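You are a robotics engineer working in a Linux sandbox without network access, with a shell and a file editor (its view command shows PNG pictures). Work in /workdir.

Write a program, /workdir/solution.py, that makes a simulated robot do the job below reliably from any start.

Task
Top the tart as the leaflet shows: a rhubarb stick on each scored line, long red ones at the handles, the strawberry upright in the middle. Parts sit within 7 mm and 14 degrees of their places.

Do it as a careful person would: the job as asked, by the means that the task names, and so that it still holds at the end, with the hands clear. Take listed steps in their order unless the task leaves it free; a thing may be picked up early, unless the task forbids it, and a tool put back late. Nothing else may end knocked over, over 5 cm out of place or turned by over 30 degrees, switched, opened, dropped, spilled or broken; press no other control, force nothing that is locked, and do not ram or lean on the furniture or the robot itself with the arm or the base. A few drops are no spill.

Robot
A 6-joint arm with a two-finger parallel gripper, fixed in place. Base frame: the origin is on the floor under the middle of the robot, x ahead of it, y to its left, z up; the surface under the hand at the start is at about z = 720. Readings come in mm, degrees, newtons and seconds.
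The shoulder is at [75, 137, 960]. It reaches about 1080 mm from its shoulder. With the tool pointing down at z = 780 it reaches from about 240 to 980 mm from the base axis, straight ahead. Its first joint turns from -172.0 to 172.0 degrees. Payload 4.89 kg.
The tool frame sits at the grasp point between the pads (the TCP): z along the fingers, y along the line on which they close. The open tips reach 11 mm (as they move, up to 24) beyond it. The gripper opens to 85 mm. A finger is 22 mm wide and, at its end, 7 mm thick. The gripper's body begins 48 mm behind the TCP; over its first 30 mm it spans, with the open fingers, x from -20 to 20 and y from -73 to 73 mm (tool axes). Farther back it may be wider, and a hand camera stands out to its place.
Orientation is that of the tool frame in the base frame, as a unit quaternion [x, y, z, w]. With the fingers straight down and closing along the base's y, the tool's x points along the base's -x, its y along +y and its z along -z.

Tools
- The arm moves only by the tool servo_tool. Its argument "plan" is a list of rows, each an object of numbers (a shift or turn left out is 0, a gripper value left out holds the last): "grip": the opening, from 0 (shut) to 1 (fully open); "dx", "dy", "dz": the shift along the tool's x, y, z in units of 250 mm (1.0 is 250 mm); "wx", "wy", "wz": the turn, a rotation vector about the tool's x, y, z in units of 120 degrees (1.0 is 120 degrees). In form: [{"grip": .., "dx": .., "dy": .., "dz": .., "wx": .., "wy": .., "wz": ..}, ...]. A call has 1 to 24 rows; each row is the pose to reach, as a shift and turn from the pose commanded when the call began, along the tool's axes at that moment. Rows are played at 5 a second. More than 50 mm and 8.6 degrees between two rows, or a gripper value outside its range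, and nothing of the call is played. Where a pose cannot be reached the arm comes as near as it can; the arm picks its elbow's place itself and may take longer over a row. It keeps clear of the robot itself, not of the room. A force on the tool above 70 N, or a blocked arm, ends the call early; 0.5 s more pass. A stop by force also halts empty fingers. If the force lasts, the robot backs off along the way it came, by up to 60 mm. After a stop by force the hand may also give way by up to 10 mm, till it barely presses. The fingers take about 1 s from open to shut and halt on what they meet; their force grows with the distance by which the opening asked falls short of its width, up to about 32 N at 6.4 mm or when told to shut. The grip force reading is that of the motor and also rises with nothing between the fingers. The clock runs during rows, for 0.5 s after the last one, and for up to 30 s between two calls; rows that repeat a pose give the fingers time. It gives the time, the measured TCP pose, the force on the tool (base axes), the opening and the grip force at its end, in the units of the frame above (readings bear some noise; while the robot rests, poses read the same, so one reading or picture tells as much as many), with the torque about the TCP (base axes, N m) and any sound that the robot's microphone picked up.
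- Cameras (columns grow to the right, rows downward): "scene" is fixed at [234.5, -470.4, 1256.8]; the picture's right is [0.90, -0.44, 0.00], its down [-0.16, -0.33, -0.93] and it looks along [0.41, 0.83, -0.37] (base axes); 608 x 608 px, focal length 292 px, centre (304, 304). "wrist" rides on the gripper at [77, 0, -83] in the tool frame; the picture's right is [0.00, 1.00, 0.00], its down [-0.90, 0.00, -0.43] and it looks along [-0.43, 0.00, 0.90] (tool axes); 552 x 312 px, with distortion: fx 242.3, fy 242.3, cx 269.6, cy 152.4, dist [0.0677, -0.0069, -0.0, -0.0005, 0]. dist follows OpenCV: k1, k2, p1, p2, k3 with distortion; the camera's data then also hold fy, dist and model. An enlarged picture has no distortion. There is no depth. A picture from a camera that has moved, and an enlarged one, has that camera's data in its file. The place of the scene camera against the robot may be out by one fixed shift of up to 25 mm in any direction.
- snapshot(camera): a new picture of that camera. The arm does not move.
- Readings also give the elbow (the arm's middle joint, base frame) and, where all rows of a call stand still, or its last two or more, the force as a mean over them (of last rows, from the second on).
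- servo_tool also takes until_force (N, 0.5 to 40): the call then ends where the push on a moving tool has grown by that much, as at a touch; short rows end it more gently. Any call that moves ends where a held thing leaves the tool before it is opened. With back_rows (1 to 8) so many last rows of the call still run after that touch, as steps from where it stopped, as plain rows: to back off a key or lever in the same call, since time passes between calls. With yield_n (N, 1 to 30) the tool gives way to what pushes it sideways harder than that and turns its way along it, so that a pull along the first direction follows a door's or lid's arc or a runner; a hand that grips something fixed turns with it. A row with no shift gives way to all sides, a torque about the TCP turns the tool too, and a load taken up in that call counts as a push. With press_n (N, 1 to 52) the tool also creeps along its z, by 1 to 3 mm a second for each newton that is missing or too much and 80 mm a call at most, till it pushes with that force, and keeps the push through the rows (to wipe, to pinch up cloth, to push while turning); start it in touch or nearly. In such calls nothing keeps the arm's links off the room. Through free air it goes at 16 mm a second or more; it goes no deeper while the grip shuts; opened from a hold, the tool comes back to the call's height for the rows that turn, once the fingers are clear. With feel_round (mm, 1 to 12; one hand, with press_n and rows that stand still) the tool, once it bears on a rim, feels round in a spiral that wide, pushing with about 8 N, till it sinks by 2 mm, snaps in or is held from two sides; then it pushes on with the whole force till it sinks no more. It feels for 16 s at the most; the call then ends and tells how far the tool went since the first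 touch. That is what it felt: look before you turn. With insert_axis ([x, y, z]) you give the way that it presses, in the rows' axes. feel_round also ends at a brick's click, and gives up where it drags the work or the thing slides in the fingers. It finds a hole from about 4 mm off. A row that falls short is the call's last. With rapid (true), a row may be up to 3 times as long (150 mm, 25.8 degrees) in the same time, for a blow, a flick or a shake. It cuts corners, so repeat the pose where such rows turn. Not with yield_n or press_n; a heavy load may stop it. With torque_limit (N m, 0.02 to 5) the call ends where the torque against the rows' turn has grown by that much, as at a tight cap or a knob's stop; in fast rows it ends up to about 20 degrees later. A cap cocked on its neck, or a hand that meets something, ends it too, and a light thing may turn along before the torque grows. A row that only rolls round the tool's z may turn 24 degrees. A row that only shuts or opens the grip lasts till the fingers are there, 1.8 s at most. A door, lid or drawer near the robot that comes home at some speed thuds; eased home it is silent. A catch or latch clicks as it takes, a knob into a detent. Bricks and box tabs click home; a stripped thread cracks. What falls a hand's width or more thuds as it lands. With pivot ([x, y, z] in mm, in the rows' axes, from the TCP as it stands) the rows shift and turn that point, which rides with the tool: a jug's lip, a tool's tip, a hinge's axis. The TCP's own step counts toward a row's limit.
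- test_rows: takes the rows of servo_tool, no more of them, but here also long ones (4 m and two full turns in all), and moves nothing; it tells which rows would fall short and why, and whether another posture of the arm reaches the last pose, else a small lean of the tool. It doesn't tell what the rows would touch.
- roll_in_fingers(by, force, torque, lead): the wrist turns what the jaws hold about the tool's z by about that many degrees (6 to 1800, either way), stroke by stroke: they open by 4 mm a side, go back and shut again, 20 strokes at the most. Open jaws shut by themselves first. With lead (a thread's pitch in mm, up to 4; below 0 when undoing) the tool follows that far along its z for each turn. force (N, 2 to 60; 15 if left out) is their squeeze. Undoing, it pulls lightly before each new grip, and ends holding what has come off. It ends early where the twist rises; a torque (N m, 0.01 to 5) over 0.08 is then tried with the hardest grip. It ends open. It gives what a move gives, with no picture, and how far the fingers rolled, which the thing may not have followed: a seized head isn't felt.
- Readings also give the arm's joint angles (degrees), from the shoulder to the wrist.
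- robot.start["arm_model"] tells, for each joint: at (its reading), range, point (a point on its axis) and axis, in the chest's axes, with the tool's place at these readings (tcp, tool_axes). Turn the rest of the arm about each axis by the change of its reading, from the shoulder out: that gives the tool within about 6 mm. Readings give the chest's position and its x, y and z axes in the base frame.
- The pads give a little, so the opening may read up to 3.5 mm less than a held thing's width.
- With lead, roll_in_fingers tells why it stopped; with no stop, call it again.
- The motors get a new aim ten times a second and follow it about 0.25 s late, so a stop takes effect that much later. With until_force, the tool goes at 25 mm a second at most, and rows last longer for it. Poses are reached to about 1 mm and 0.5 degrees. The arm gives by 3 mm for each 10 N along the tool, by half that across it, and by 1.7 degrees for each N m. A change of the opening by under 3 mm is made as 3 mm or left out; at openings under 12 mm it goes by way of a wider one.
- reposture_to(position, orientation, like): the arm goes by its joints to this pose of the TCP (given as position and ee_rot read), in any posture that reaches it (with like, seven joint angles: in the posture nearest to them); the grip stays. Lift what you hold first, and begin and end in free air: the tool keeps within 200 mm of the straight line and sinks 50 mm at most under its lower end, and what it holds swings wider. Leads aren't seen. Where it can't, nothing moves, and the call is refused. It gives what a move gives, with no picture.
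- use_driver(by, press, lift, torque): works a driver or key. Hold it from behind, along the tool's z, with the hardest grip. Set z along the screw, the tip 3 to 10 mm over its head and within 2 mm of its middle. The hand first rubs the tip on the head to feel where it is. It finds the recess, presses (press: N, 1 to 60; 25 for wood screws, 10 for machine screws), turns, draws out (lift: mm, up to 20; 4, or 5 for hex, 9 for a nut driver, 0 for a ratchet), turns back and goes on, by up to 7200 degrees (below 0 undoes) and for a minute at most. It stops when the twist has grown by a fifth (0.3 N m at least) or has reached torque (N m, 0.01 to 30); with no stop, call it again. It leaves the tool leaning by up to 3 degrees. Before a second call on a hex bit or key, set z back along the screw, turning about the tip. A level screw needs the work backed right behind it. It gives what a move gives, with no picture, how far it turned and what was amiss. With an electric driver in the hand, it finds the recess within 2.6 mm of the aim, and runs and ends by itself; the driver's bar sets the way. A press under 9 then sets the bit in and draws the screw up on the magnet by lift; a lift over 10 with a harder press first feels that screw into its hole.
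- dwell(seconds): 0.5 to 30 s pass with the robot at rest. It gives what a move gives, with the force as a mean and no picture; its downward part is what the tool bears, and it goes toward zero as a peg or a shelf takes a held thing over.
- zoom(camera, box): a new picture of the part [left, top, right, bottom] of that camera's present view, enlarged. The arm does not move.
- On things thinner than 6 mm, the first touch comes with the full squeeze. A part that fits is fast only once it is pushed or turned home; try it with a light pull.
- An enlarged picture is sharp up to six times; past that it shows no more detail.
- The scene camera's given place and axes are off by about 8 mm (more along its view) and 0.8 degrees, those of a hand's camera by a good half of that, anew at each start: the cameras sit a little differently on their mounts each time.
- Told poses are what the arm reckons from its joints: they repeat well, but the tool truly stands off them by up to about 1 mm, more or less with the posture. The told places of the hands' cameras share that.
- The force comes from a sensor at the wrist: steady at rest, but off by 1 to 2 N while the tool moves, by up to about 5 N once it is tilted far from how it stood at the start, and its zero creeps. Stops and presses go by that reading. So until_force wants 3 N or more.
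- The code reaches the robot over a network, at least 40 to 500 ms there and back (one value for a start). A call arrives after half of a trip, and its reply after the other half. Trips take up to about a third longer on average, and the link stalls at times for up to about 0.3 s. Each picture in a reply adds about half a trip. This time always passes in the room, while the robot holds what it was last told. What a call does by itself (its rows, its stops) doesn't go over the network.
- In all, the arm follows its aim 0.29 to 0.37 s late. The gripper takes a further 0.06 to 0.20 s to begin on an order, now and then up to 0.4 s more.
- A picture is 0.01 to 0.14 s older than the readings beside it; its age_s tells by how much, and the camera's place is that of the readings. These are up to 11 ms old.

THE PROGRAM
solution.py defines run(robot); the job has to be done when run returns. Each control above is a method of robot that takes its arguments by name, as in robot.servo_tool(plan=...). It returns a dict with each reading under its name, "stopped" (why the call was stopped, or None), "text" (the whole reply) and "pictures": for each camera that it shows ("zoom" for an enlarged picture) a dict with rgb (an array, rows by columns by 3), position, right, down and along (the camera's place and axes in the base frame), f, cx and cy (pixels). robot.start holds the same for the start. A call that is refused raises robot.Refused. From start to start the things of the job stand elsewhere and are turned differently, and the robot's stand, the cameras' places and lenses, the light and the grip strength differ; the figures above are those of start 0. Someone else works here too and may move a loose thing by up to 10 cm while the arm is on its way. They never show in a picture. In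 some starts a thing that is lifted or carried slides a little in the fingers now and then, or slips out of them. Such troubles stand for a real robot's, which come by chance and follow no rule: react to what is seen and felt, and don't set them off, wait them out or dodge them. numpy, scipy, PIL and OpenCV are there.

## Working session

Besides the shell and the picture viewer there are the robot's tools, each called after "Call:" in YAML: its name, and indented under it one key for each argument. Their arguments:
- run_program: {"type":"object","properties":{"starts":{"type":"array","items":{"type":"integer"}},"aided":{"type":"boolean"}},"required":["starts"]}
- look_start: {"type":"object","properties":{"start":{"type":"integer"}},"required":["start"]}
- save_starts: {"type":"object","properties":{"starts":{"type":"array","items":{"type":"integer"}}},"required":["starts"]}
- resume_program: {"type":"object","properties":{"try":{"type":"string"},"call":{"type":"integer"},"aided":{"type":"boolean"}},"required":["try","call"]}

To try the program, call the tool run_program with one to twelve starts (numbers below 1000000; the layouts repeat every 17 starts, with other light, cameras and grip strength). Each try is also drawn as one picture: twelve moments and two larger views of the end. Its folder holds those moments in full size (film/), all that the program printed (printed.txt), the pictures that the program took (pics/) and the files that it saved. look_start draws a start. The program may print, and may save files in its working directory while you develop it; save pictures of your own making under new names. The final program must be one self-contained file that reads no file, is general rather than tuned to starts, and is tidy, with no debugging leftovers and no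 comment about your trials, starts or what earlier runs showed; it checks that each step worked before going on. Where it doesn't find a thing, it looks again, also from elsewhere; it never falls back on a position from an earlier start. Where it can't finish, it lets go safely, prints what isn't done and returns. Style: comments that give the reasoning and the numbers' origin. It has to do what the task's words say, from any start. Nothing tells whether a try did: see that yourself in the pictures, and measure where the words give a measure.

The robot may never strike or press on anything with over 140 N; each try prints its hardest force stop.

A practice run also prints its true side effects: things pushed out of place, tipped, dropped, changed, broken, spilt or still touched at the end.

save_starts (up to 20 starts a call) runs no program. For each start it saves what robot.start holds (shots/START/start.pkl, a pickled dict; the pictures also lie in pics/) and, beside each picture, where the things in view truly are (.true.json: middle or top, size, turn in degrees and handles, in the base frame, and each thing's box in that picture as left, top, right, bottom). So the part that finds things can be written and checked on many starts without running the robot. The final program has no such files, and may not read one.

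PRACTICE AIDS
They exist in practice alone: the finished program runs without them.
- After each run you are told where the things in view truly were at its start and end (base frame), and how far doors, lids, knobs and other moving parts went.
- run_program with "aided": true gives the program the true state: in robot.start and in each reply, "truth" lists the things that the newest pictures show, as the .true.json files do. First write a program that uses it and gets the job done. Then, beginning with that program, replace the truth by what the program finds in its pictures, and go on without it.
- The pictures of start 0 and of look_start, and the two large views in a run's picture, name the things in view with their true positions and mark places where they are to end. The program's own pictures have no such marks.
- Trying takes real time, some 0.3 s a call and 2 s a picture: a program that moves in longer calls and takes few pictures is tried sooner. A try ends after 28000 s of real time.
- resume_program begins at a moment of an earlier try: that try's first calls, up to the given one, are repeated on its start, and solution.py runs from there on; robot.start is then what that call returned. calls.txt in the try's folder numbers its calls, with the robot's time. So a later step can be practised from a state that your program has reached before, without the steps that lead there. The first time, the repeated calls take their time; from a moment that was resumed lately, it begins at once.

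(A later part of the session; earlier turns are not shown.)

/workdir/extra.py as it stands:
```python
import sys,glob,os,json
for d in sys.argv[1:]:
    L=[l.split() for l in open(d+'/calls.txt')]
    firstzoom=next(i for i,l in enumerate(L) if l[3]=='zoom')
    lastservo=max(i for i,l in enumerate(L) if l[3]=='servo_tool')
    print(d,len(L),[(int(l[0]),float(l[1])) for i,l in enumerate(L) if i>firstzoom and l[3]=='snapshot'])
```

Call:
run_program:
  starts: [143,145,149,167,147,139,136,146,148,134,141,142]

```text
start 143: the program ran to its end; ended at 784 s after 328 calls; force stops 0; side effects: none; picture: runs/045_start143/film.png
truly, at the start (base frame, mm): long red rhubarb stick middle [487.0, 623.0, 736.0], turned 140.0 degrees; long green rhubarb stick middle [220.0, 561.0, 736.0], turned 113.0 degrees; long red rhubarb stick middle [616.0, 162.0, 736.0], turned 53.0 degrees; long green rhubarb stick middle [411.0, 635.0, 736.0], turned 36.0 degrees; long red rhubarb stick middle [371.0, 698.0, 736.0], turned 147.0 degrees; long green rhubarb stick middle [764.0, 149.0, 736.0], turned 43.0 degrees; long red rhubarb stick middle [740.0, 207.0, 736.0], turned -155.0 degrees; long green rhubarb stick middle [311.0, 663.0, 736.0], turned 24.0 degrees; long red rhubarb stick middle [721.0, 109.0, 736.0], turned -72.0 degrees; long green rhubarb stick middle [656.0, 122.0, 736.0], turned 42.0 degrees; long red rhubarb stick middle [435.0, 512.0, 732.0], turned 39.0 degrees; long green rhubarb stick middle [815.0, 266.0, 736.0], turned 86.0 degrees; short pink rhubarb stick middle [352.0, 462.0, 736.0], turned 144.0 degrees; short pink rhubarb stick middle [643.0, 239.0, 736.0], turned 147.0 degrees; short pink rhubarb stick middle [955.0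, 325.0, 728.0], turned 120.0 degrees; short pink rhubarb stick middle [373.0, 578.0, 736.0], turned -36.0 degrees
truly, at the end (base frame, mm): long red rhubarb stick middle [507.0, 469.0, 750.0], turned 135.0 degrees; long green rhubarb stick middle [544.0, 489.0, 750.0], turned -75.0 degrees; long red rhubarb stick middle [544.0, 331.0, 750.0], turned 75.0 degrees; long green rhubarb stick middle [486.0, 432.0, 750.0], turned -15.0 degrees; long red rhubarb stick middle [587.0, 490.0, 750.0], turned 76.0 degrees; long green rhubarb stick middle [646.0, 388.0, 750.0], turned -15.0 degrees; long red rhubarb stick middle [624.0, 351.0, 750.0], turned 135.0 degrees; long green rhubarb stick middle [625.0, 469.0, 750.0], turned 45.0 degrees; long red rhubarb stick middle [646.0, 431.0, 750.0], turned 15.0 degrees; long green rhubarb stick middle [508.0, 351.0, 750.0], turned 45.0 degrees; long red rhubarb stick middle [486.0, 388.0, 750.0], turned 15.0 degrees; long green rhubarb stick middle [587.0, 331.0, 750.0], turned 105.0 degrees; short pink rhubarb stick middle [530.0, 419.0, 750.0], turned 165.0 degrees; short pink rhubarb stick middle [576.0, 373.0, 750.0], turned 105.0 degrees; short pink rhubarb stick middle [540.0, 383.0, 750.0], turned -135.0 degrees; short pink rhubarb stick middle [557.0, 446.0, 750.0], turned 105.0 degrees
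The tart is topped.

start 145: the program ran to its end; ended at 733 s after 330 calls; force stops 0; side effects: none; picture: runs/045_start145/film.png
truly, at the start (base frame, mm): long red rhubarb stick middle [288.0, 709.0, 736.0], turned -148.0 degrees; long green rhubarb stick middle [63.0, 693.0, 736.0], turned 77.0 degrees; long red rhubarb stick middle [405.0, 329.0, 728.0], turned -171.0 degrees; long green rhubarb stick middle [262.0, 767.0, 736.0], turned 36.0 degrees; long green rhubarb stick middle [621.0, 304.0, 736.0], turned 45.0 degrees; long red rhubarb stick middle [559.0, 339.0, 736.0], turned -92.0 degrees; long green rhubarb stick middle [123.0, 728.0, 736.0], turned 139.0 degrees; long red rhubarb stick middle [580.0, 248.0, 736.0], turned -36.0 degrees; long green rhubarb stick middle [502.0, 185.0, 728.0], turned -4.0 degrees; long red rhubarb stick middle [258.0, 641.0, 736.0], turned 43.0 degrees; long green rhubarb stick middle [672.0, 436.0, 736.0], turned -38.0 degrees; short pink rhubarb stick middle [199.0, 585.0, 736.0], turned 96.0 degrees; short pink rhubarb stick middle [560.0, 423.0, 736.0], turned 153.0 degrees; short pink rhubarb stick middle [602.0, 451.0, 736.0], turned 52.0 degrees; short pink rhubarb stick middle [729.0, 398.0, 736.0], turned 161.0 degrees; short pink rhubarb stick middle [207.0, 734.0, 736.0], turned -76.0 degrees
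truly, at the end (base frame, mm): long red rhubarb stick middle [345.0, 530.0, 750.0], turned -165.0 degrees; long green rhubarb stick middle [403.0, 631.0, 750.0], turned 105.0 degrees; long red rhubarb stick middle [403.0, 470.0, 750.0], turned -106.0 degrees; long green rhubarb stick middle [344.0, 573.0, 750.0], turned -15.0 degrees; long red rhubarb stick middle [506.0, 573.0, 750.0], turned -165.0 degrees; long green rhubarb stick middle [366.0, 492.0, 750.0], turned 45.0 degrees; long red rhubarb stick middle [483.0, 493.0, 750.0], turned -45.0 degrees; long green rhubarb stick middle [483.0, 610.0, 750.0], turned 45.0 degrees; long red rhubarb stick middle [447.0, 632.0, 750.0], turned -105.0 degrees; long green rhubarb stick middle [504.0, 530.0, 750.0], turned 165.0 degrees; long red rhubarb stick middle [366.0, 609.0, 750.0], turned -45.0 degrees; long green rhubarb stick middle [445.0, 472.0, 750.0], turned -75.0 degrees; short pink rhubarb stick middle [388.0, 562.0, 750.0], turned 165.0 degrees; short pink rhubarb stick middle [399.0, 525.0, 750.0], turned 45.0 degrees; short pink rhubarb stick middle [435.0, 516.0, 750.0], turned 105.0 degrees; short pink rhubarb stick middle [460.0, 542.0, 750.0], turned 164.0 degrees
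The tart is topped.

start 149: the program ran to its end; ended at 1066 s after 461 calls; force stops 0; side effects: none; picture: runs/045_start149/film.png
truly, at the start (base frame, mm): long red rhubarb stick middle [386.0, 812.0, 736.0], turned 50.0 degrees; long green rhubarb stick middle [120.0, 776.0, 734.0], turned -110.0 degrees; long red rhubarb stick middle [469.0, 344.0, 736.0], turned -18.0 degrees; long green rhubarb stick middle [316.0, 825.0, 736.0], turned 35.0 degrees; long red rhubarb stick middle [347.0, 910.0, 732.0], turned 16.0 degrees; long green rhubarb stick middle [689.0, 343.0, 736.0], turned -50.0 degrees; long red rhubarb stick middle [656.0, 406.0, 736.0], turned -166.0 degrees; long green rhubarb stick middle [147.0, 839.0, 727.0], turned -135.0 degrees; long red rhubarb stick middle [590.0, 258.0, 736.0], turned 53.0 degrees; long green rhubarb stick middle [544.0, 319.0, 736.0], turned 54.0 degrees; long red rhubarb stick middle [286.0, 718.0, 736.0], turned 51.0 degrees; long green rhubarb stick middle [730.0, 487.0, 733.0], turned -17.0 degrees; short pink rhubarb stick middle [312.0, 650.0, 728.0], turned -124.0 degrees; short pink rhubarb stick middle [576.0, 395.0, 736.0], turned -167.0 degrees; short pink rhubarb stick middle [679.0, 530.0, 735.0], turned -11.0 degrees; short pink rhubarb stick middle [741.0, 417.0, 736.0], turned 134.0 degrees
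truly, at the end (base frame, mm): long red rhubarb stick middle [381.0, 565.0, 750.0], turned 15.0 degrees; long green rhubarb stick middle [518.0, 646.0, 750.0], turned -135.0 degrees; long red rhubarb stick middle [438.0, 508.0, 750.0], turned -105.0 degrees; long green rhubarb stick middle [380.0, 608.0, 750.0], turned -14.0 degrees; long red rhubarb stick middle [480.0, 667.0, 750.0], turned 75.0 degrees; long green rhubarb stick middle [482.0, 509.0, 750.0], turned -74.0 degrees; long red rhubarb stick middle [517.0, 529.0, 750.0], turned 135.0 degrees; long green rhubarb stick middle [438.0, 667.0, 750.0], turned -75.0 degrees; long red rhubarb stick middle [540.0, 609.0, 750.0], turned 15.0 degrees; long green rhubarb stick middle [402.0, 530.0, 750.0], turned 45.0 degrees; long red rhubarb stick middle [400.0, 646.0, 750.0], turned 135.0 degrees; long green rhubarb stick middle [538.0, 567.0, 750.0], turned -15.0 degrees; short pink rhubarb stick middle [425.0, 595.0, 750.0], turned 165.0 degrees; short pink rhubarb stick middle [435.0, 562.0, 750.0], turned -135.0 degrees; short pink rhubarb stick middle [469.0, 552.0, 750.0], turned -75.0 degrees; short pink rhubarb stick middle [495.0, 578.0, 750.0], turned 165.0 degrees
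The tart is topped.

start 167: the program ran to its end; ended at 792 s after 346 calls; force stops 0; side effects: none; picture: runs/045_start167/film.png
truly, at the start (base frame, mm): long red rhubarb stick middle [321.0, 640.0, 736.0], turned 86.0 degrees; long green rhubarb stick middle [76.0, 570.0, 736.0], turned -129.0 degrees; long red rhubarb stick middle [315.0, 353.0, 728.0], turned 57.0 degrees; long green rhubarb stick middle [302.0, 708.0, 736.0], turned -83.0 degrees; long red rhubarb stick middle [250.0, 771.0, 736.0], turned 151.0 degrees; long green rhubarb stick middle [643.0, 239.0, 736.0], turned 54.0 degrees; long red rhubarb stick middle [605.0, 257.0, 736.0], turned -135.0 degrees; long green rhubarb stick middle [150.0, 732.0, 734.0], turned -2.0 degrees; long red rhubarb stick middle [519.0, 110.0, 735.0], turned 12.0 degrees; long green rhubarb stick middle [515.0, 192.0, 736.0], turned 42.0 degrees; long red rhubarb stick middle [243.0, 598.0, 736.0], turned 52.0 degrees; long green rhubarb stick middle [649.0, 327.0, 736.0], turned 44.0 degrees; short pink rhubarb stick middle [235.0, 531.0, 734.0], turned -45.0 degrees; short pink rhubarb stick middle [528.0, 334.0, 736.0], turned 75.0 degrees; short pink rhubarb stick middle [570.0, 378.0, 736.0], turned -135.0 degrees; short pink rhubarb stick middle [689.0, 287.0, 736.0], turned 43.0 degrees
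truly, at the end (base frame, mm): long red rhubarb stick middle [366.0, 540.0, 750.0], turned 134.0 degrees; long green rhubarb stick middle [404.0, 562.0, 750.0], turned -76.0 degrees; long red rhubarb stick middle [345.0, 460.0, 750.0], turned 14.0 degrees; long green rhubarb stick middle [343.0, 503.0, 750.0], turned -15.0 degrees; long red rhubarb stick middle [503.0, 502.0, 750.0], turned -165.0 degrees; long green rhubarb stick middle [505.0, 460.0, 750.0], turned -15.0 degrees; long red rhubarb stick middle [402.0, 402.0, 750.0], turned -106.0 degrees; long green rhubarb stick middle [483.0, 540.0, 750.0], turned 44.0 degrees; long red rhubarb stick middle [446.0, 561.0, 750.0], turned 74.0 degrees; long green rhubarb stick middle [367.0, 424.0, 750.0], turned 44.0 degrees; long red rhubarb stick middle [482.0, 423.0, 750.0], turned 135.0 degrees; long green rhubarb stick middle [444.0, 401.0, 750.0], turned -76.0 degrees; short pink rhubarb stick middle [389.0, 491.0, 750.0], turned -15.0 degrees; short pink rhubarb stick middle [398.0, 456.0, 750.0], turned 45.0 degrees; short pink rhubarb stick middle [434.0, 446.0, 750.0], turned -75.0 degrees; short pink rhubarb stick middle [459.0, 471.0, 750.0], turned -15.0 degrees
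The tart is topped.

start 147: the program ran to its end; ended at 819 s after 373 calls; force stops 0; side effects: none; picture: runs/045_start147/film.png
truly, at the start (base frame, mm): long red rhubarb stick middle [383.0, 676.0, 736.0], turned 57.0 degrees; long green rhubarb stick middle [140.0, 572.0, 736.0], turned 14.0 degrees; long red rhubarb stick middle [448.0, 302.0, 728.0], turned 115.0 degrees; long green rhubarb stick middle [342.0, 732.0, 736.0], turned -1.0 degrees; long red rhubarb stick middle [269.0, 754.0, 736.0], turned 25.0 degrees; long green rhubarb stick middle [693.0, 219.0, 736.0], turned 43.0 degrees; long red rhubarb stick middle [652.0, 260.0, 736.0], turned 40.0 degrees; long green rhubarb stick middle [155.0, 654.0, 733.0], turned -153.0 degrees; long red rhubarb stick middle [643.0, 175.0, 736.0], turned 38.0 degrees; long green rhubarb stick middle [585.0, 192.0, 736.0], turned 42.0 degrees; long red rhubarb stick middle [337.0, 628.0, 736.0], turned -117.0 degrees; long green rhubarb stick middle [750.0, 388.0, 735.0], turned 100.0 degrees; short pink rhubarb stick middle [218.0, 447.0, 728.0], turned 132.0 degrees; short pink rhubarb stick middle [596.0, 285.0, 736.0], turned 10.0 degrees; short pink rhubarb stick middle [663.0, 335.0, 736.0], turned 130.0 degrees; short pink rhubarb stick middle [783.0, 310.0, 736.0], turned 123.0 degrees
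truly, at the end (base frame, mm): long red rhubarb stick middle [575.0, 502.0, 750.0], turned 15.0 degrees; long green rhubarb stick middle [473.0, 561.0, 750.0], turned -75.0 degrees; long red rhubarb stick middle [416.0, 459.0, 750.0], turned -165.0 degrees; long green rhubarb stick middle [416.0, 502.0, 750.0], turned -15.0 degrees; long red rhubarb stick middle [516.0, 561.0, 750.0], turned 75.0 degrees; long green rhubarb stick middle [576.0, 459.0, 750.0], turned -14.0 degrees; long red rhubarb stick middle [473.0, 401.0, 750.0], turned 76.0 degrees; long green rhubarb stick middle [554.0, 540.0, 750.0], turned -135.0 degrees; long red rhubarb stick middle [555.0, 423.0, 750.0], turned -45.0 degrees; long green rhubarb stick middle [436.0, 423.0, 750.0], turned 45.0 degrees; long red rhubarb stick middle [436.0, 539.0, 750.0], turned -45.0 degrees; long green rhubarb stick middle [517.0, 401.0, 750.0], turned -74.0 degrees; short pink rhubarb stick middle [505.0, 445.0, 750.0], turned 105.0 degrees; short pink rhubarb stick middle [460.0, 490.0, 750.0], turned -15.0 degrees; short pink rhubarb stick middle [469.0, 455.0, 750.0], turned -134.0 degrees; short pink rhubarb stick middle [530.0, 471.0, 750.0], turned -15.0 degrees
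The tart is topped.

start 139: the program ran to its end; ended at 797 s after 376 calls; force stops 0; side effects: none; picture: runs/045_start139/film.png
truly, at the start (base frame, mm): long red rhubarb stick middle [447.0, 683.0, 736.0], turned 39.0 degrees; long green rhubarb stick middle [146.0, 692.0, 728.0], turned 36.0 degrees; long red rhubarb stick middle [563.0, 270.0, 736.0], turned -69.0 degrees; long red rhubarb stick middle [347.0, 811.0, 736.0], turned 157.0 degrees; long green rhubarb stick middle [728.0, 255.0, 736.0], turned 43.0 degrees; long red rhubarb stick middle [688.0, 295.0, 736.0], turned 40.0 degrees; long green rhubarb stick middle [245.0, 676.0, 736.0], turned -139.0 degrees; long red rhubarb stick middle [661.0, 187.0, 736.0], turned 53.0 degrees; long green rhubarb stick middle [621.0, 228.0, 736.0], turned 42.0 degrees; long red rhubarb stick middle [309.0, 606.0, 736.0], turned 27.0 degrees; long green rhubarb stick middle [824.0, 401.0, 731.0], turned 149.0 degrees; short pink rhubarb stick middle [642.0, 317.0, 736.0], turned 4.0 degrees; short pink rhubarb stick middle [660.0, 371.0, 736.0], turned -167.0 degrees; short pink rhubarb stick middle [795.0, 322.0, 736.0], turned 43.0 degrees; short pink rhubarb stick middle [196.0, 595.0, 736.0], turned 137.0 degrees; strawberry middle [310.0, 476.0, 734.0], turned 79.0 degrees
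truly, at the end (base frame, mm): long red rhubarb stick middle [472.0, 576.0, 750.0], turned -45.0 degrees; long green rhubarb stick middle [509.0, 595.0, 750.0], turned 105.0 degrees; long red rhubarb stick middle [510.0, 436.0, 750.0], turned -105.0 degrees; long green rhubarb stick middle [589.0, 575.0, 750.0], turned -135.0 degrees; long red rhubarb stick middle [551.0, 596.0, 750.0], turned 75.0 degrees; long green rhubarb stick middle [550.0, 436.0, 750.0], turned 105.0 degrees; long red rhubarb stick middle [589.0, 458.0, 750.0], turned 135.0 degrees; long green rhubarb stick middle [452.0, 539.0, 750.0], turned 165.0 degrees; long red rhubarb stick middle [611.0, 539.0, 750.0], turned 15.0 degrees; long green rhubarb stick middle [471.0, 459.0, 750.0], turned 44.0 degrees; long red rhubarb stick middle [451.0, 496.0, 750.0], turned 14.0 degrees; long green rhubarb stick middle [610.0, 493.0, 750.0], turned 165.0 degrees; short pink rhubarb stick middle [557.0, 543.0, 750.0], turned -135.0 degrees; short pink rhubarb stick middle [504.0, 490.0, 750.0], turned 45.0 degrees; short pink rhubarb stick middle [496.0, 527.0, 750.0], turned 165.0 degrees; short pink rhubarb stick middle [541.0, 481.0, 750.0], turned 105.0 degrees
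The tart is topped.

start 136: the program ran to its end; ended at 936 s after 362 calls; force stops 0; side effects: none; picture: runs/045_start136/film.png
truly, at the start (base frame, mm): long red rhubarb stick middle [416.0, 630.0, 736.0], turned 51.0 degrees; long green rhubarb stick middle [210.0, 614.0, 736.0], turned 162.0 degrees; long red rhubarb stick middle [532.0, 148.0, 733.0], turned 32.0 degrees; long green rhubarb stick middle [496.0, 735.0, 728.0], turned 134.0 degrees; long red rhubarb stick middle [420.0, 785.0, 728.0], turned -34.0 degrees; long green rhubarb stick middle [737.0, 173.0, 736.0], turned 78.0 degrees; long red rhubarb stick middle [703.0, 212.0, 736.0], turned -137.0 degrees; long green rhubarb stick middle [238.0, 675.0, 734.0], turned -22.0 degrees; long red rhubarb stick middle [615.0, 46.0, 728.0], turned 143.0 degrees; long green rhubarb stick middle [637.0, 159.0, 736.0], turned -141.0 degrees; long red rhubarb stick middle [349.0, 563.0, 736.0], turned 52.0 degrees; long green rhubarb stick middle [793.0, 283.0, 736.0], turned -22.0 degrees; short pink rhubarb stick middle [319.0, 487.0, 736.0], turned -172.0 degrees; short pink rhubarb stick middle [640.0, 250.0, 736.0], turned 85.0 degrees; short pink rhubarb stick middle [732.0, 332.0, 736.0], turned 72.0 degrees; short pink rhubarb stick middle [791.0, 220.0, 736.0], turned -37.0 degrees
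truly, at the end (base frame, mm): long red rhubarb stick middle [472.0, 506.0, 750.0], turned 135.0 degrees; long green rhubarb stick middle [509.0, 525.0, 750.0], turned -75.0 degrees; long red rhubarb stick middle [509.0, 365.0, 750.0], turned 74.0 degrees; long green rhubarb stick middle [451.0, 467.0, 750.0], turned 165.0 degrees; long red rhubarb stick middle [610.0, 467.0, 750.0], turned 14.0 degrees; long green rhubarb stick middle [610.0, 424.0, 750.0], turned 165.0 degrees; long red rhubarb stick middle [589.0, 386.0, 750.0], turned 135.0 degrees; long green rhubarb stick middle [590.0, 504.0, 750.0], turned -135.0 degrees; long red rhubarb stick middle [553.0, 525.0, 750.0], turned -105.0 degrees; long green rhubarb stick middle [473.0, 388.0, 750.0], turned -135.0 degrees; long red rhubarb stick middle [450.0, 424.0, 750.0], turned 15.0 degrees; long green rhubarb stick middle [551.0, 366.0, 750.0], turned -75.0 degrees; short pink rhubarb stick middle [495.0, 455.0, 750.0], turned 164.0 degrees; short pink rhubarb stick middle [503.0, 419.0, 750.0], turned 45.0 degrees; short pink rhubarb stick middle [540.0, 411.0, 750.0], turned -75.0 degrees; short pink rhubarb stick middle [565.0, 436.0, 750.0], turned 165.0 degrees
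The tart is topped.

start 146: the program ran to its end; ended at 1008 s after 438 calls; force stops 0; side effects: none; picture: runs/045_start146/film.png
truly, at the start (base frame, mm): long red rhubarb stick middle [601.0, 710.0, 728.0], turned 141.0 degrees; long green rhubarb stick middle [195.0, 577.0, 728.0], turned 127.0 degrees; long red rhubarb stick middle [558.0, 227.0, 728.0], turned 20.0 degrees; long green rhubarb stick middle [458.0, 766.0, 736.0], turned 30.0 degrees; long red rhubarb stick middle [367.0, 841.0, 728.0], turned 55.0 degrees; long green rhubarb stick middle [810.0, 272.0, 736.0], turned 42.0 degrees; long red rhubarb stick middle [733.0, 318.0, 736.0], turned 72.0 degrees; long green rhubarb stick middle [349.0, 739.0, 736.0], turned -122.0 degrees; long red rhubarb stick middle [741.0, 206.0, 736.0], turned 52.0 degrees; long green rhubarb stick middle [646.0, 225.0, 735.0], turned 16.0 degrees; long red rhubarb stick middle [399.0, 609.0, 736.0], turned 166.0 degrees; long green rhubarb stick middle [825.0, 362.0, 736.0], turned -132.0 degrees; short pink rhubarb stick middle [351.0, 449.0, 728.0], turned 147.0 degrees; short pink rhubarb stick middle [718.0, 430.0, 728.0], turned -126.0 degrees; short pink rhubarb stick middle [786.0, 440.0, 736.0], turned 147.0 degrees; short pink rhubarb stick middle [891.0, 365.0, 736.0], turned -163.0 degrees
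truly, at the end (base frame, mm): long red rhubarb stick middle [647.0, 502.0, 750.0], turned -165.0 degrees; long green rhubarb stick middle [545.0, 563.0, 750.0], turned 105.0 degrees; long red rhubarb stick middle [486.0, 459.0, 750.0], turned 15.0 degrees; long green rhubarb stick middle [625.0, 540.0, 750.0], turned 45.0 degrees; long red rhubarb stick middle [587.0, 560.0, 750.0], turned -105.0 degrees; long green rhubarb stick middle [646.0, 460.0, 750.0], turned -15.0 degrees; long red rhubarb stick middle [546.0, 402.0, 750.0], turned 75.0 degrees; long green rhubarb stick middle [487.0, 503.0, 750.0], turned 165.0 degrees; long red rhubarb stick middle [625.0, 422.0, 750.0], turned 135.0 degrees; long green rhubarb stick middle [508.0, 422.0, 750.0], turned 45.0 degrees; long red rhubarb stick middle [507.0, 540.0, 750.0], turned 135.0 degrees; long green rhubarb stick middle [587.0, 401.0, 750.0], turned -75.0 degrees; short pink rhubarb stick middle [531.0, 491.0, 750.0], turned 165.0 degrees; short pink rhubarb stick middle [541.0, 456.0, 750.0], turned -135.0 degrees; short pink rhubarb stick middle [575.0, 445.0, 750.0], turned 105.0 degrees; short pink rhubarb stick middle [557.0, 518.0, 750.0], turned -75.0 degrees
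The tart is topped.

start 148: the program ran to its end; ended at 795 s after 370 calls; force stops 0; side effects: none; picture: runs/045_start148/film.png
truly, at the start (base frame, mm): long red rhubarb stick middle [457.0, 751.0, 728.0], turned -53.0 degrees; long green rhubarb stick middle [230.0, 581.0, 736.0], turned -147.0 degrees; long red rhubarb stick middle [505.0, 150.0, 728.0], turned -37.0 degrees; long green rhubarb stick middle [372.0, 663.0, 736.0], turned 38.0 degrees; long red rhubarb stick middle [424.0, 724.0, 728.0], turned 132.0 degrees; long green rhubarb stick middle [728.0, 184.0, 736.0], turned 43.0 degrees; long red rhubarb stick middle [688.0, 224.0, 736.0], turned 40.0 degrees; long green rhubarb stick middle [224.0, 655.0, 734.0], turned 95.0 degrees; long red rhubarb stick middle [689.0, 134.0, 736.0], turned -30.0 degrees; long green rhubarb stick middle [592.0, 128.0, 736.0], turned 93.0 degrees; long red rhubarb stick middle [402.0, 592.0, 736.0], turned 118.0 degrees; long green rhubarb stick middle [816.0, 354.0, 728.0], turned -57.0 degrees; short pink rhubarb stick middle [304.0, 509.0, 736.0], turned 159.0 degrees; short pink rhubarb stick middle [633.0, 285.0, 736.0], turned -39.0 degrees; short pink rhubarb stick middle [715.0, 332.0, 736.0], turned 50.0 degrees; short pink rhubarb stick middle [795.0, 251.0, 736.0], turned 43.0 degrees
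truly, at the end (base frame, mm): long red rhubarb stick middle [551.0, 527.0, 750.0], turned -105.0 degrees; long green rhubarb stick middle [589.0, 505.0, 750.0], turned -135.0 degrees; long red rhubarb stick middle [450.0, 424.0, 750.0], turned 15.0 degrees; long green rhubarb stick middle [451.0, 468.0, 750.0], turned -15.0 degrees; long red rhubarb stick middle [609.0, 467.0, 750.0], turned -165.0 degrees; long green rhubarb stick middle [553.0, 366.0, 750.0], turned 105.0 degrees; long red rhubarb stick middle [510.0, 367.0, 750.0], turned 75.0 degrees; long green rhubarb stick middle [509.0, 525.0, 750.0], turned 105.0 degrees; long red rhubarb stick middle [591.0, 387.0, 750.0], turned -44.0 degrees; long green rhubarb stick middle [473.0, 387.0, 750.0], turned 45.0 degrees; long red rhubarb stick middle [471.0, 504.0, 750.0], turned 135.0 degrees; long green rhubarb stick middle [610.0, 425.0, 750.0], turned 165.0 degrees; short pink rhubarb stick middle [493.0, 455.0, 750.0], turned 165.0 degrees; short pink rhubarb stick middle [503.0, 420.0, 750.0], turned -135.0 degrees; short pink rhubarb stick middle [540.0, 410.0, 750.0], turned 105.0 degrees; short pink rhubarb stick middle [567.0, 437.0, 750.0], turned -14.0 degrees
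The tart is topped.

start 134: the program ran to its end; ended at 904 s after 404 calls; force stops 0; side effects: none; picture: runs/045_start134/film.png
truly, at the start (base frame, mm): long red rhubarb stick middle [744.0, -415.0, 736.0], turned 121.0 degrees; long green rhubarb stick middle [633.0, -111.0, 736.0], turned 83.0 degrees; long red rhubarb stick middle [302.0, -510.0, 736.0], turned 157.0 degrees; long green rhubarb stick middle [764.0, -355.0, 736.0], turned 22.0 degrees; long red rhubarb stick middle [855.0, -300.0, 736.0], turned -22.0 degrees; long green rhubarb stick middle [255.0, -657.0, 736.0], turned -47.0 degrees; long red rhubarb stick middle [305.0, -636.0, 736.0], turned 178.0 degrees; long green rhubarb stick middle [790.0, -170.0, 727.0], turned 135.0 degrees; long red rhubarb stick middle [104.0, -587.0, 732.0], turned 14.0 degrees; long green rhubarb stick middle [187.0, -513.0, 735.0], turned -168.0 degrees; long red rhubarb stick middle [672.0, -356.0, 736.0], turned 112.0 degrees; long green rhubarb stick middle [362.0, -684.0, 736.0], turned -46.0 degrees; short pink rhubarb stick middle [529.0, -225.0, 736.0], turned 20.0 degrees; short pink rhubarb stick middle [369.0, -607.0, 736.0], turned -148.0 degrees; short pink rhubarb stick middle [442.0, -675.0, 736.0], turned -178.0 degrees; short pink rhubarb stick middle [349.0, -742.0, 736.0], turned 12.0 degrees
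truly, at the end (base frame, mm): long red rhubarb stick middle [459.0, -516.0, 750.0], turned 45.0 degrees; long green rhubarb stick middle [596.0, -438.0, 750.0], turned 15.0 degrees; long red rhubarb stick middle [496.0, -380.0, 750.0], turned 104.0 degrees; long green rhubarb stick middle [538.0, -380.0, 750.0], turned 74.0 degrees; long red rhubarb stick middle [537.0, -540.0, 750.0], turned -75.0 degrees; long green rhubarb stick middle [494.0, -539.0, 750.0], turned -105.0 degrees; long red rhubarb stick middle [437.0, -438.0, 750.0], turned 165.0 degrees; long green rhubarb stick middle [574.0, -519.0, 750.0], turned 135.0 degrees; long red rhubarb stick middle [595.0, -481.0, 750.0], turned -15.0 degrees; long green rhubarb stick middle [458.0, -401.0, 750.0], turned 135.0 degrees; long red rhubarb stick middle [575.0, -402.0, 750.0], turned 45.0 degrees; long green rhubarb stick middle [438.0, -480.0, 750.0], turned 14.0 degrees; short pink rhubarb stick middle [507.0, -495.0, 750.0], turned 74.0 degrees; short pink rhubarb stick middle [491.0, -433.0, 750.0], turned -46.0 degrees; short pink rhubarb stick middle [481.0, -469.0, 750.0], turned -165.0 degrees; short pink rhubarb stick middle [542.0, -486.0, 750.0], turned 134.0 degrees
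The tart is topped.

start 141: the program ran to its end; ended at 793 s after 362 calls; force stops 0; side effects: none; picture: runs/045_start141/film.png
truly, at the start (base frame, mm): long red rhubarb stick middle [853.0, 102.0, 736.0], turned 77.0 degrees; long green rhubarb stick middle [608.0, 230.0, 736.0], turned 1.0 degrees; long red rhubarb stick middle [629.0, -294.0, 736.0], turned 124.0 degrees; long green rhubarb stick middle [778.0, 172.0, 736.0], turned -170.0 degrees; long red rhubarb stick middle [818.0, 234.0, 736.0], turned 109.0 degrees; long green rhubarb stick middle [695.0, -435.0, 736.0], turned -2.0 degrees; long red rhubarb stick middle [657.0, -379.0, 736.0], turned 69.0 degrees; long green rhubarb stick middle [703.0, 230.0, 736.0], turned 0.0 degrees; long red rhubarb stick middle [600.0, -435.0, 736.0], turned 8.0 degrees; long green rhubarb stick middle [532.0, -412.0, 733.0], turned -33.0 degrees; long red rhubarb stick middle [724.0, 119.0, 736.0], turned 29.0 degrees; long green rhubarb stick middle [781.0, -363.0, 736.0], turned 178.0 degrees; short pink rhubarb stick middle [561.0, 23.0, 728.0], turned -59.0 degrees; short pink rhubarb stick middle [695.0, -321.0, 736.0], turned 5.0 degrees; short pink rhubarb stick middle [764.0, -310.0, 736.0], turned 142.0 degrees; short pink rhubarb stick middle [826.0, -430.0, 736.0], turned 53.0 degrees
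truly, at the end (base frame, mm): long red rhubarb stick middle [812.0, -150.0, 750.0], turned -30.0 degrees; long green rhubarb stick middle [782.0, -38.0, 750.0], turned 60.0 degrees; long red rhubarb stick middle [669.0, -69.0, 750.0], turned 150.0 degrees; long green rhubarb stick middle [700.0, -38.0, 750.0], turned 120.0 degrees; long red rhubarb stick middle [811.0, -68.0, 750.0], turned 30.0 degrees; long green rhubarb stick middle [699.0, -181.0, 750.0], turned 60.0 degrees; long red rhubarb stick middle [668.0, -152.0, 750.0], turned 30.0 degrees; long green rhubarb stick middle [823.0, -110.0, 750.0], turned 0.0 degrees; long red rhubarb stick middle [740.0, -193.0, 750.0], turned 90.0 degrees; long green rhubarb stick middle [782.0, -181.0, 750.0], turned -60.0 degrees; long red rhubarb stick middle [739.0, -27.0, 750.0], turned 90.0 degrees; long green rhubarb stick middle [658.0, -109.0, 750.0], turned 180.0 degrees; short pink rhubarb stick middle [722.0, -78.0, 750.0], turned -60.0 degrees; short pink rhubarb stick middle [721.0, -142.0, 750.0], turned 60.0 degrees; short pink rhubarb stick middle [704.0, -110.0, 750.0], turned -180.0 degrees; short pink rhubarb stick middle [758.0, -142.0, 750.0], turned -60.0 degrees
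The tart is topped.

start 142: the program ran to its end; ended at 653 s after 304 calls; force stops 0; side effects: none; picture: runs/045_start142/film.png
truly, at the start (base frame, mm): long red rhubarb stick middle [500.0, 722.0, 736.0], turned -129.0 degrees; long green rhubarb stick middle [224.0, 629.0, 736.0], turned -169.0 degrees; long red rhubarb stick middle [581.0, 231.0, 736.0], turned -96.0 degrees; long green rhubarb stick middle [432.0, 712.0, 736.0], turned 36.0 degrees; long red rhubarb stick middle [392.0, 753.0, 736.0], turned 51.0 degrees; long green rhubarb stick middle [736.0, 215.0, 736.0], turned -154.0 degrees; long red rhubarb stick middle [677.0, 230.0, 736.0], turned 42.0 degrees; long green rhubarb stick middle [364.0, 695.0, 736.0], turned -47.0 degrees; long red rhubarb stick middle [606.0, 72.0, 732.0], turned -5.0 degrees; long green rhubarb stick middle [612.0, 161.0, 736.0], turned 44.0 degrees; long red rhubarb stick middle [358.0, 595.0, 736.0], turned -174.0 degrees; long green rhubarb stick middle [729.0, 315.0, 736.0], turned 136.0 degrees; short pink rhubarb stick middle [273.0, 435.0, 728.0], turned 9.0 degrees; short pink rhubarb stick middle [636.0, 269.0, 736.0], turned 52.0 degrees; short pink rhubarb stick middle [667.0, 317.0, 736.0], turned -12.0 degrees; short pink rhubarb stick middle [819.0, 275.0, 736.0], turned 177.0 degrees
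truly, at the end (base frame, mm): long red rhubarb stick middle [611.0, 467.0, 750.0], turned -165.0 degrees; long green rhubarb stick middle [510.0, 526.0, 750.0], turned -75.0 degrees; long red rhubarb stick middle [451.0, 424.0, 750.0], turned -165.0 degrees; long green rhubarb stick middle [451.0, 467.0, 750.0], turned -15.0 degrees; long red rhubarb stick middle [552.0, 526.0, 750.0], turned 75.0 degrees; long green rhubarb stick middle [610.0, 424.0, 750.0], turned 165.0 degrees; long red rhubarb stick middle [510.0, 366.0, 750.0], turned 75.0 degrees; long green rhubarb stick middle [589.0, 503.0, 750.0], turned 45.0 degrees; long red rhubarb stick middle [588.0, 387.0, 750.0], turned -45.0 degrees; long green rhubarb stick middle [472.0, 387.0, 750.0], turned 45.0 degrees; long red rhubarb stick middle [472.0, 505.0, 750.0], turned 135.0 degrees; long green rhubarb stick middle [552.0, 368.0, 750.0], turned -76.0 degrees; short pink rhubarb stick middle [540.0, 409.0, 750.0], turned -75.0 degrees; short pink rhubarb stick middle [505.0, 419.0, 750.0], turned 45.0 degrees; short pink rhubarb stick middle [496.0, 454.0, 750.0], turned -15.0 degrees; short pink rhubarb stick middle [522.0, 481.0, 750.0], turned 104.0 degrees
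The tart is topped.
```

```bash
cd /workdir && cat ends.py && python3 extra.py runs/045_* ; python3 ends.py runs/045_start143 runs/045_start145 runs/045_start149 runs/045_start167 runs/045_start147 runs/045_start139 && cp tmp/a.png tmp/e045_1.png && python3 ends.py runs/045_start136 runs/045_start146 runs/045_start148 runs/045_start134 runs/045_start141 runs/045_start142 && cp tmp/a.png tmp/e045_2.png; ls runs/045_start143; cat runs/045_start143/printed.txt
```

```text
import sys
from PIL import Image
fs=[d+'/film.png' for d in sys.argv[1:]]
ims=[Image.open(f).crop((640,615,1280,985)) for f in fs]
W=Image.new('RGB',(640*3,370*((len(ims)+2)//3)))
for i,im in enumerate(ims): W.paste(im,(640*(i%3),370*(i//3)))
W.save('tmp/a.png')
runs/045_start134 404 [(170, 371.6), (172, 377.6), (176, 383.4), (396, 896.9), (403, 902.8)]
runs/045_start136 362 [(354, 924.8), (361, 933.9)]
runs/045_start139 376 [(368, 789.2), (375, 795.8)]
runs/045_start141 362 [(354, 785.4), (361, 791.7)]
runs/045_start142 304 [(296, 644.9), (303, 651.7)]
runs/045_start143 328 [(121, 288.7), (320, 773.8), (327, 782.2)]
runs/045_start145 330 [(322, 725.5), (329, 731.7)]
runs/045_start146 438 [(39, 89.0), (40, 89.2), (42, 92.1), (272, 626.3), (430, 1000.6), (437, 1007.3)]
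runs/045_start147 373 [(67, 137.7), (367, 812.6), (373, 818.6)]
runs/045_start148 370 [(39, 91.1), (40, 91.2), (42, 93.9), (364, 789.1), (370, 794.6)]
runs/045_start149 461 [(381, 873.9), (453, 1057.1), (460, 1064.5)]
runs/045_start167 346 [(40, 90.1), (340, 784.6), (346, 791.5)]
calls.txt
film
film.png
pics
printed.txt
solution.py
The tart is topped.
```

View /workdir/tmp/e045_1.png

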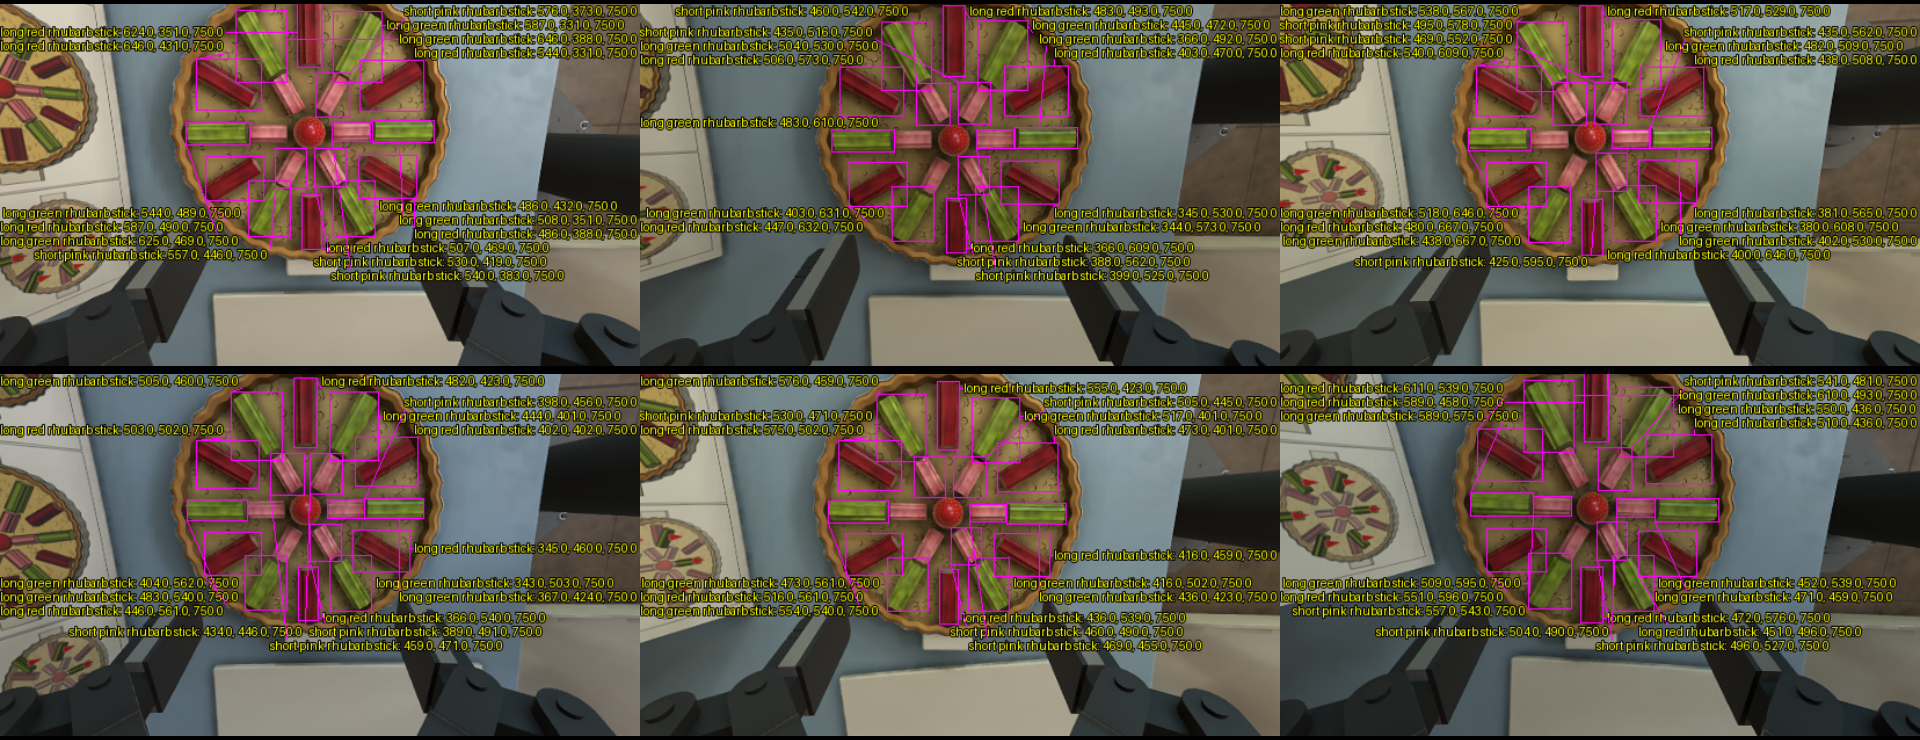

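View /workdir/tmp/e045_2.png

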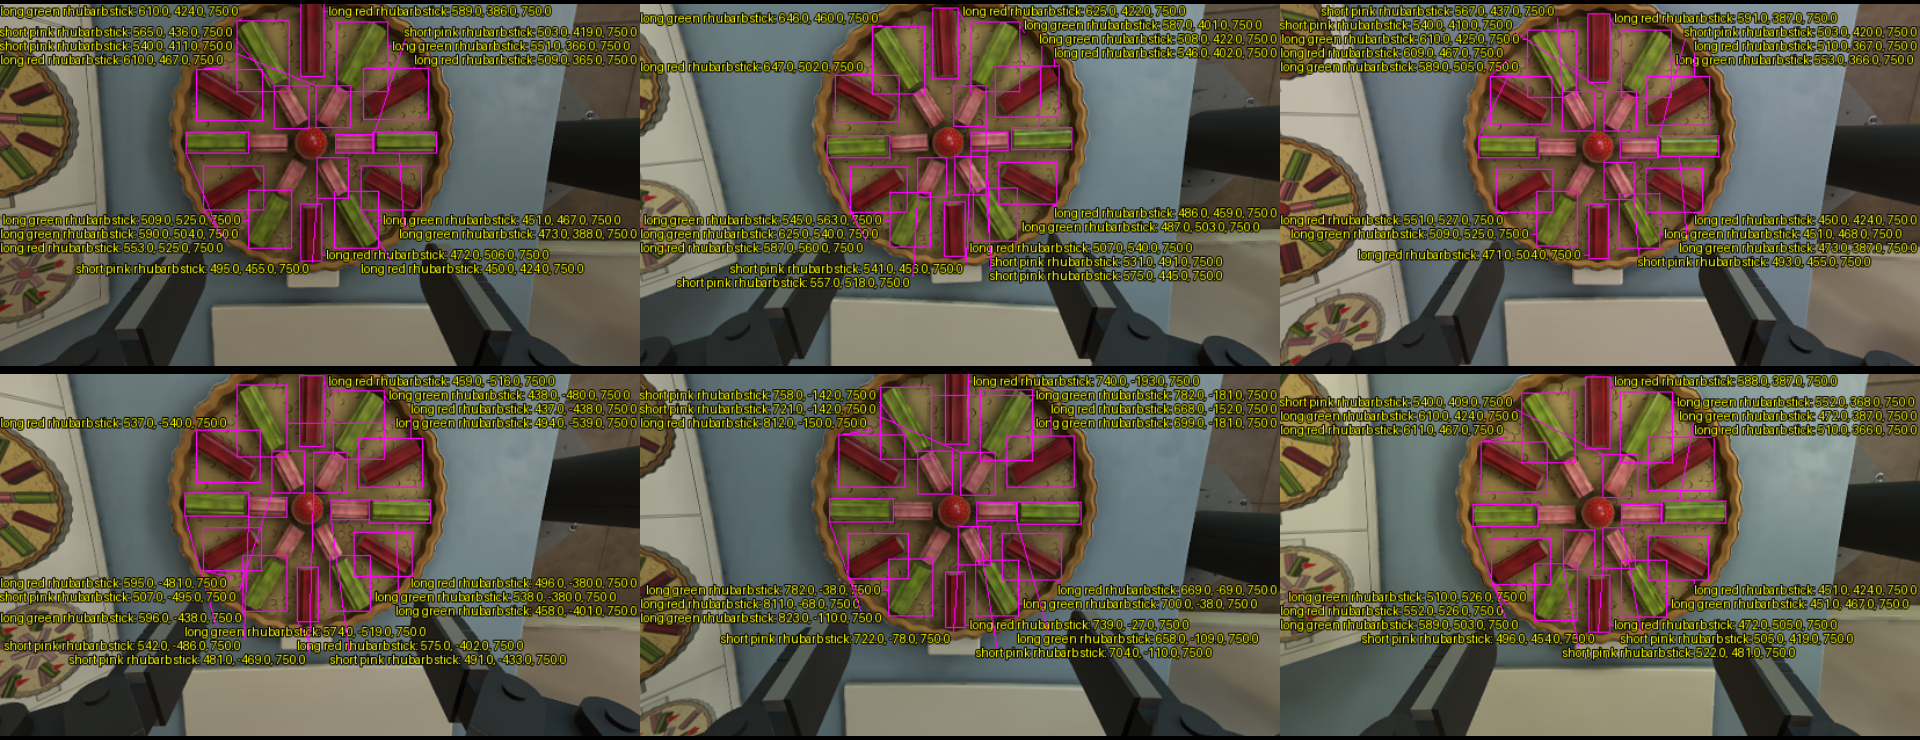

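```bash
cd /workdir && cat extra.py; show(){ echo "== $1"; sed -n "$2,$3p" runs/045_start$1/calls.txt | cut -c1-170; }; show 134 158 180; show 143 112 124; show 146 262 275; show 147 58 70; show 149 370 384; show 167 30 44; ls runs/045_start134/pics | head -8
```

```text
import sys,glob,os,json
for d in sys.argv[1:]:
    L=[l.split() for l in open(d+'/calls.txt')]
    firstzoom=next(i for i,l in enumerate(L) if l[3]=='zoom')
    lastservo=max(i for i,l in enumerate(L) if l[3]=='servo_tool')
    print(d,len(L),[(int(l[0]),float(l[1])) for i,l in enumerate(L) if i>firstzoom and l[3]=='snapshot'])
== 134
158 350.9 s servo_tool
159 352.6 s servo_tool
160 352.7 s zoom
161 357.1 s servo_tool
162 357.2 s zoom
163 360.0 s servo_tool
164 360.1 s zoom
165 364.4 s servo_tool
166 366.1 s servo_tool
167 367.5 s servo_tool
168 369.1 s servo_tool
169 371.6 s servo_tool
170 371.6 s snapshot
171 377.6 s servo_tool
172 377.6 s snapshot
173 378.5 s zoom
174 378.7 s zoom
175 383.4 s servo_tool
176 383.4 s snapshot
177 388.6 s servo_tool
178 388.7 s zoom
179 391.7 s servo_tool
180 391.7 s zoom
== 143
112 263.4 s servo_tool
113 263.6 s zoom
114 269.0 s servo_tool
115 270.8 s servo_tool
116 272.8 s servo_tool
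117 273.1 s zoom
118 279.9 s servo_tool
119 280.2 s zoom
120 288.4 s servo_tool
121 288.7 s snapshot
122 297.3 s servo_tool
123 302.1 s servo_tool
124 304.9 s servo_tool
== 146
262 588.9 s zoom
263 594.4 s servo_tool
264 597.5 s servo_tool
265 599.5 s servo_tool
266 600.6 s servo_tool
267 600.8 s zoom
268 611.3 s servo_tool
269 614.9 s servo_tool
270 615.0 s zoom
271 626.1 s servo_tool
272 626.3 s snapshot
273 637.1 s servo_tool
274 637.3 s zoom
275 641.1 s servo_tool
== 147
58 122.8 s servo_tool
59 124.1 s servo_tool
60 125.8 s servo_tool
61 125.9 s zoom
62 129.5 s servo_tool
63 129.6 s zoom
64 132.5 s servo_tool
65 132.6 s zoom
66 137.4 s servo_tool
67 137.7 s snapshot
68 147.8 s servo_tool
69 147.9 s zoom
70 152.1 s servo_tool
== 149
370 848.7 s servo_tool
371 852.7 s servo_tool
372 856.0 s servo_tool
373 857.4 s servo_tool
374 857.6 s zoom
375 860.7 s servo_tool
376 862.3 s servo_tool
377 865.2 s servo_tool
378 868.5 s servo_tool
379 872.5 s servo_tool
380 873.7 s servo_tool
381 873.9 s snapshot
382 883.4 s servo_tool
383 883.6 s zoom
384 890.9 s servo_tool
== 167
30 73.1 s zoom
31 76.0 s servo_tool
32 76.2 s zoom
33 80.3 s servo_tool
34 82.0 s servo_tool
35 83.2 s servo_tool
36 84.5 s servo_tool
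37 85.7 s servo_tool
38 87.2 s servo_tool
39 89.9 s servo_tool
40 90.1 s snapshot
41 90.3 s zoom
42 95.9 s servo_tool
43 97.5 s servo_tool
44 99.3 s servo_tool
000_scene.json
000_scene.png
000_wrist.json
000_wrist.png
001_scene.json
001_scene.png
002_wrist.json
002_wrist.png
```

```bash
cd /workdir && cat > seq.py <<'E'
import sys,glob
from PIL import Image, ImageDraw
def seq(d, lo, hi):
    L=[l.split() for l in open(d+'/calls.txt')]
    pics=sorted(f for f in glob.glob(d+'/pics/*.png') if not f.split('/')[-1].startswith('000'))
    calls=[l for l in L if l[3] in('zoom','snapshot')]
    return [(f,c) for f,c in zip(pics,calls) if lo<=int(c[0])<=hi], len(pics), len(calls)
rows=[]
for a in sys.argv[1:]:
    d,lo,hi=a.split(':'); s,n,m=seq(d,int(lo),int(hi)); print(d,n,m,len(s)); rows.append((d,s))
w,h=380,215
W=Image.new('RGB',(w*max(len(s) for _,s in rows),h*len(rows)))
for r,(d,s) in enumerate(rows):
    for c,(f,call) in enumerate(s):
        im=Image.open(f).convert('RGB').resize((w,h)); ImageDraw.Draw(im).text((3,3),d[-8:]+' '+' '.join(call[:4]),fill=(255,255,0)); W.paste(im,(c*w,r*h))
W.save('tmp/a.png')
E
python3 seq.py runs/045_start134:162:173 runs/045_start143:117:128 runs/045_start146:267:277 runs/045_start147:63:72 runs/045_start149:370:387
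```

```text
runs/045_start134 128 128 5
runs/045_start143 107 107 4
runs/045_start146 139 139 5
runs/045_start147 117 117 5
runs/045_start149 141 141 5
```

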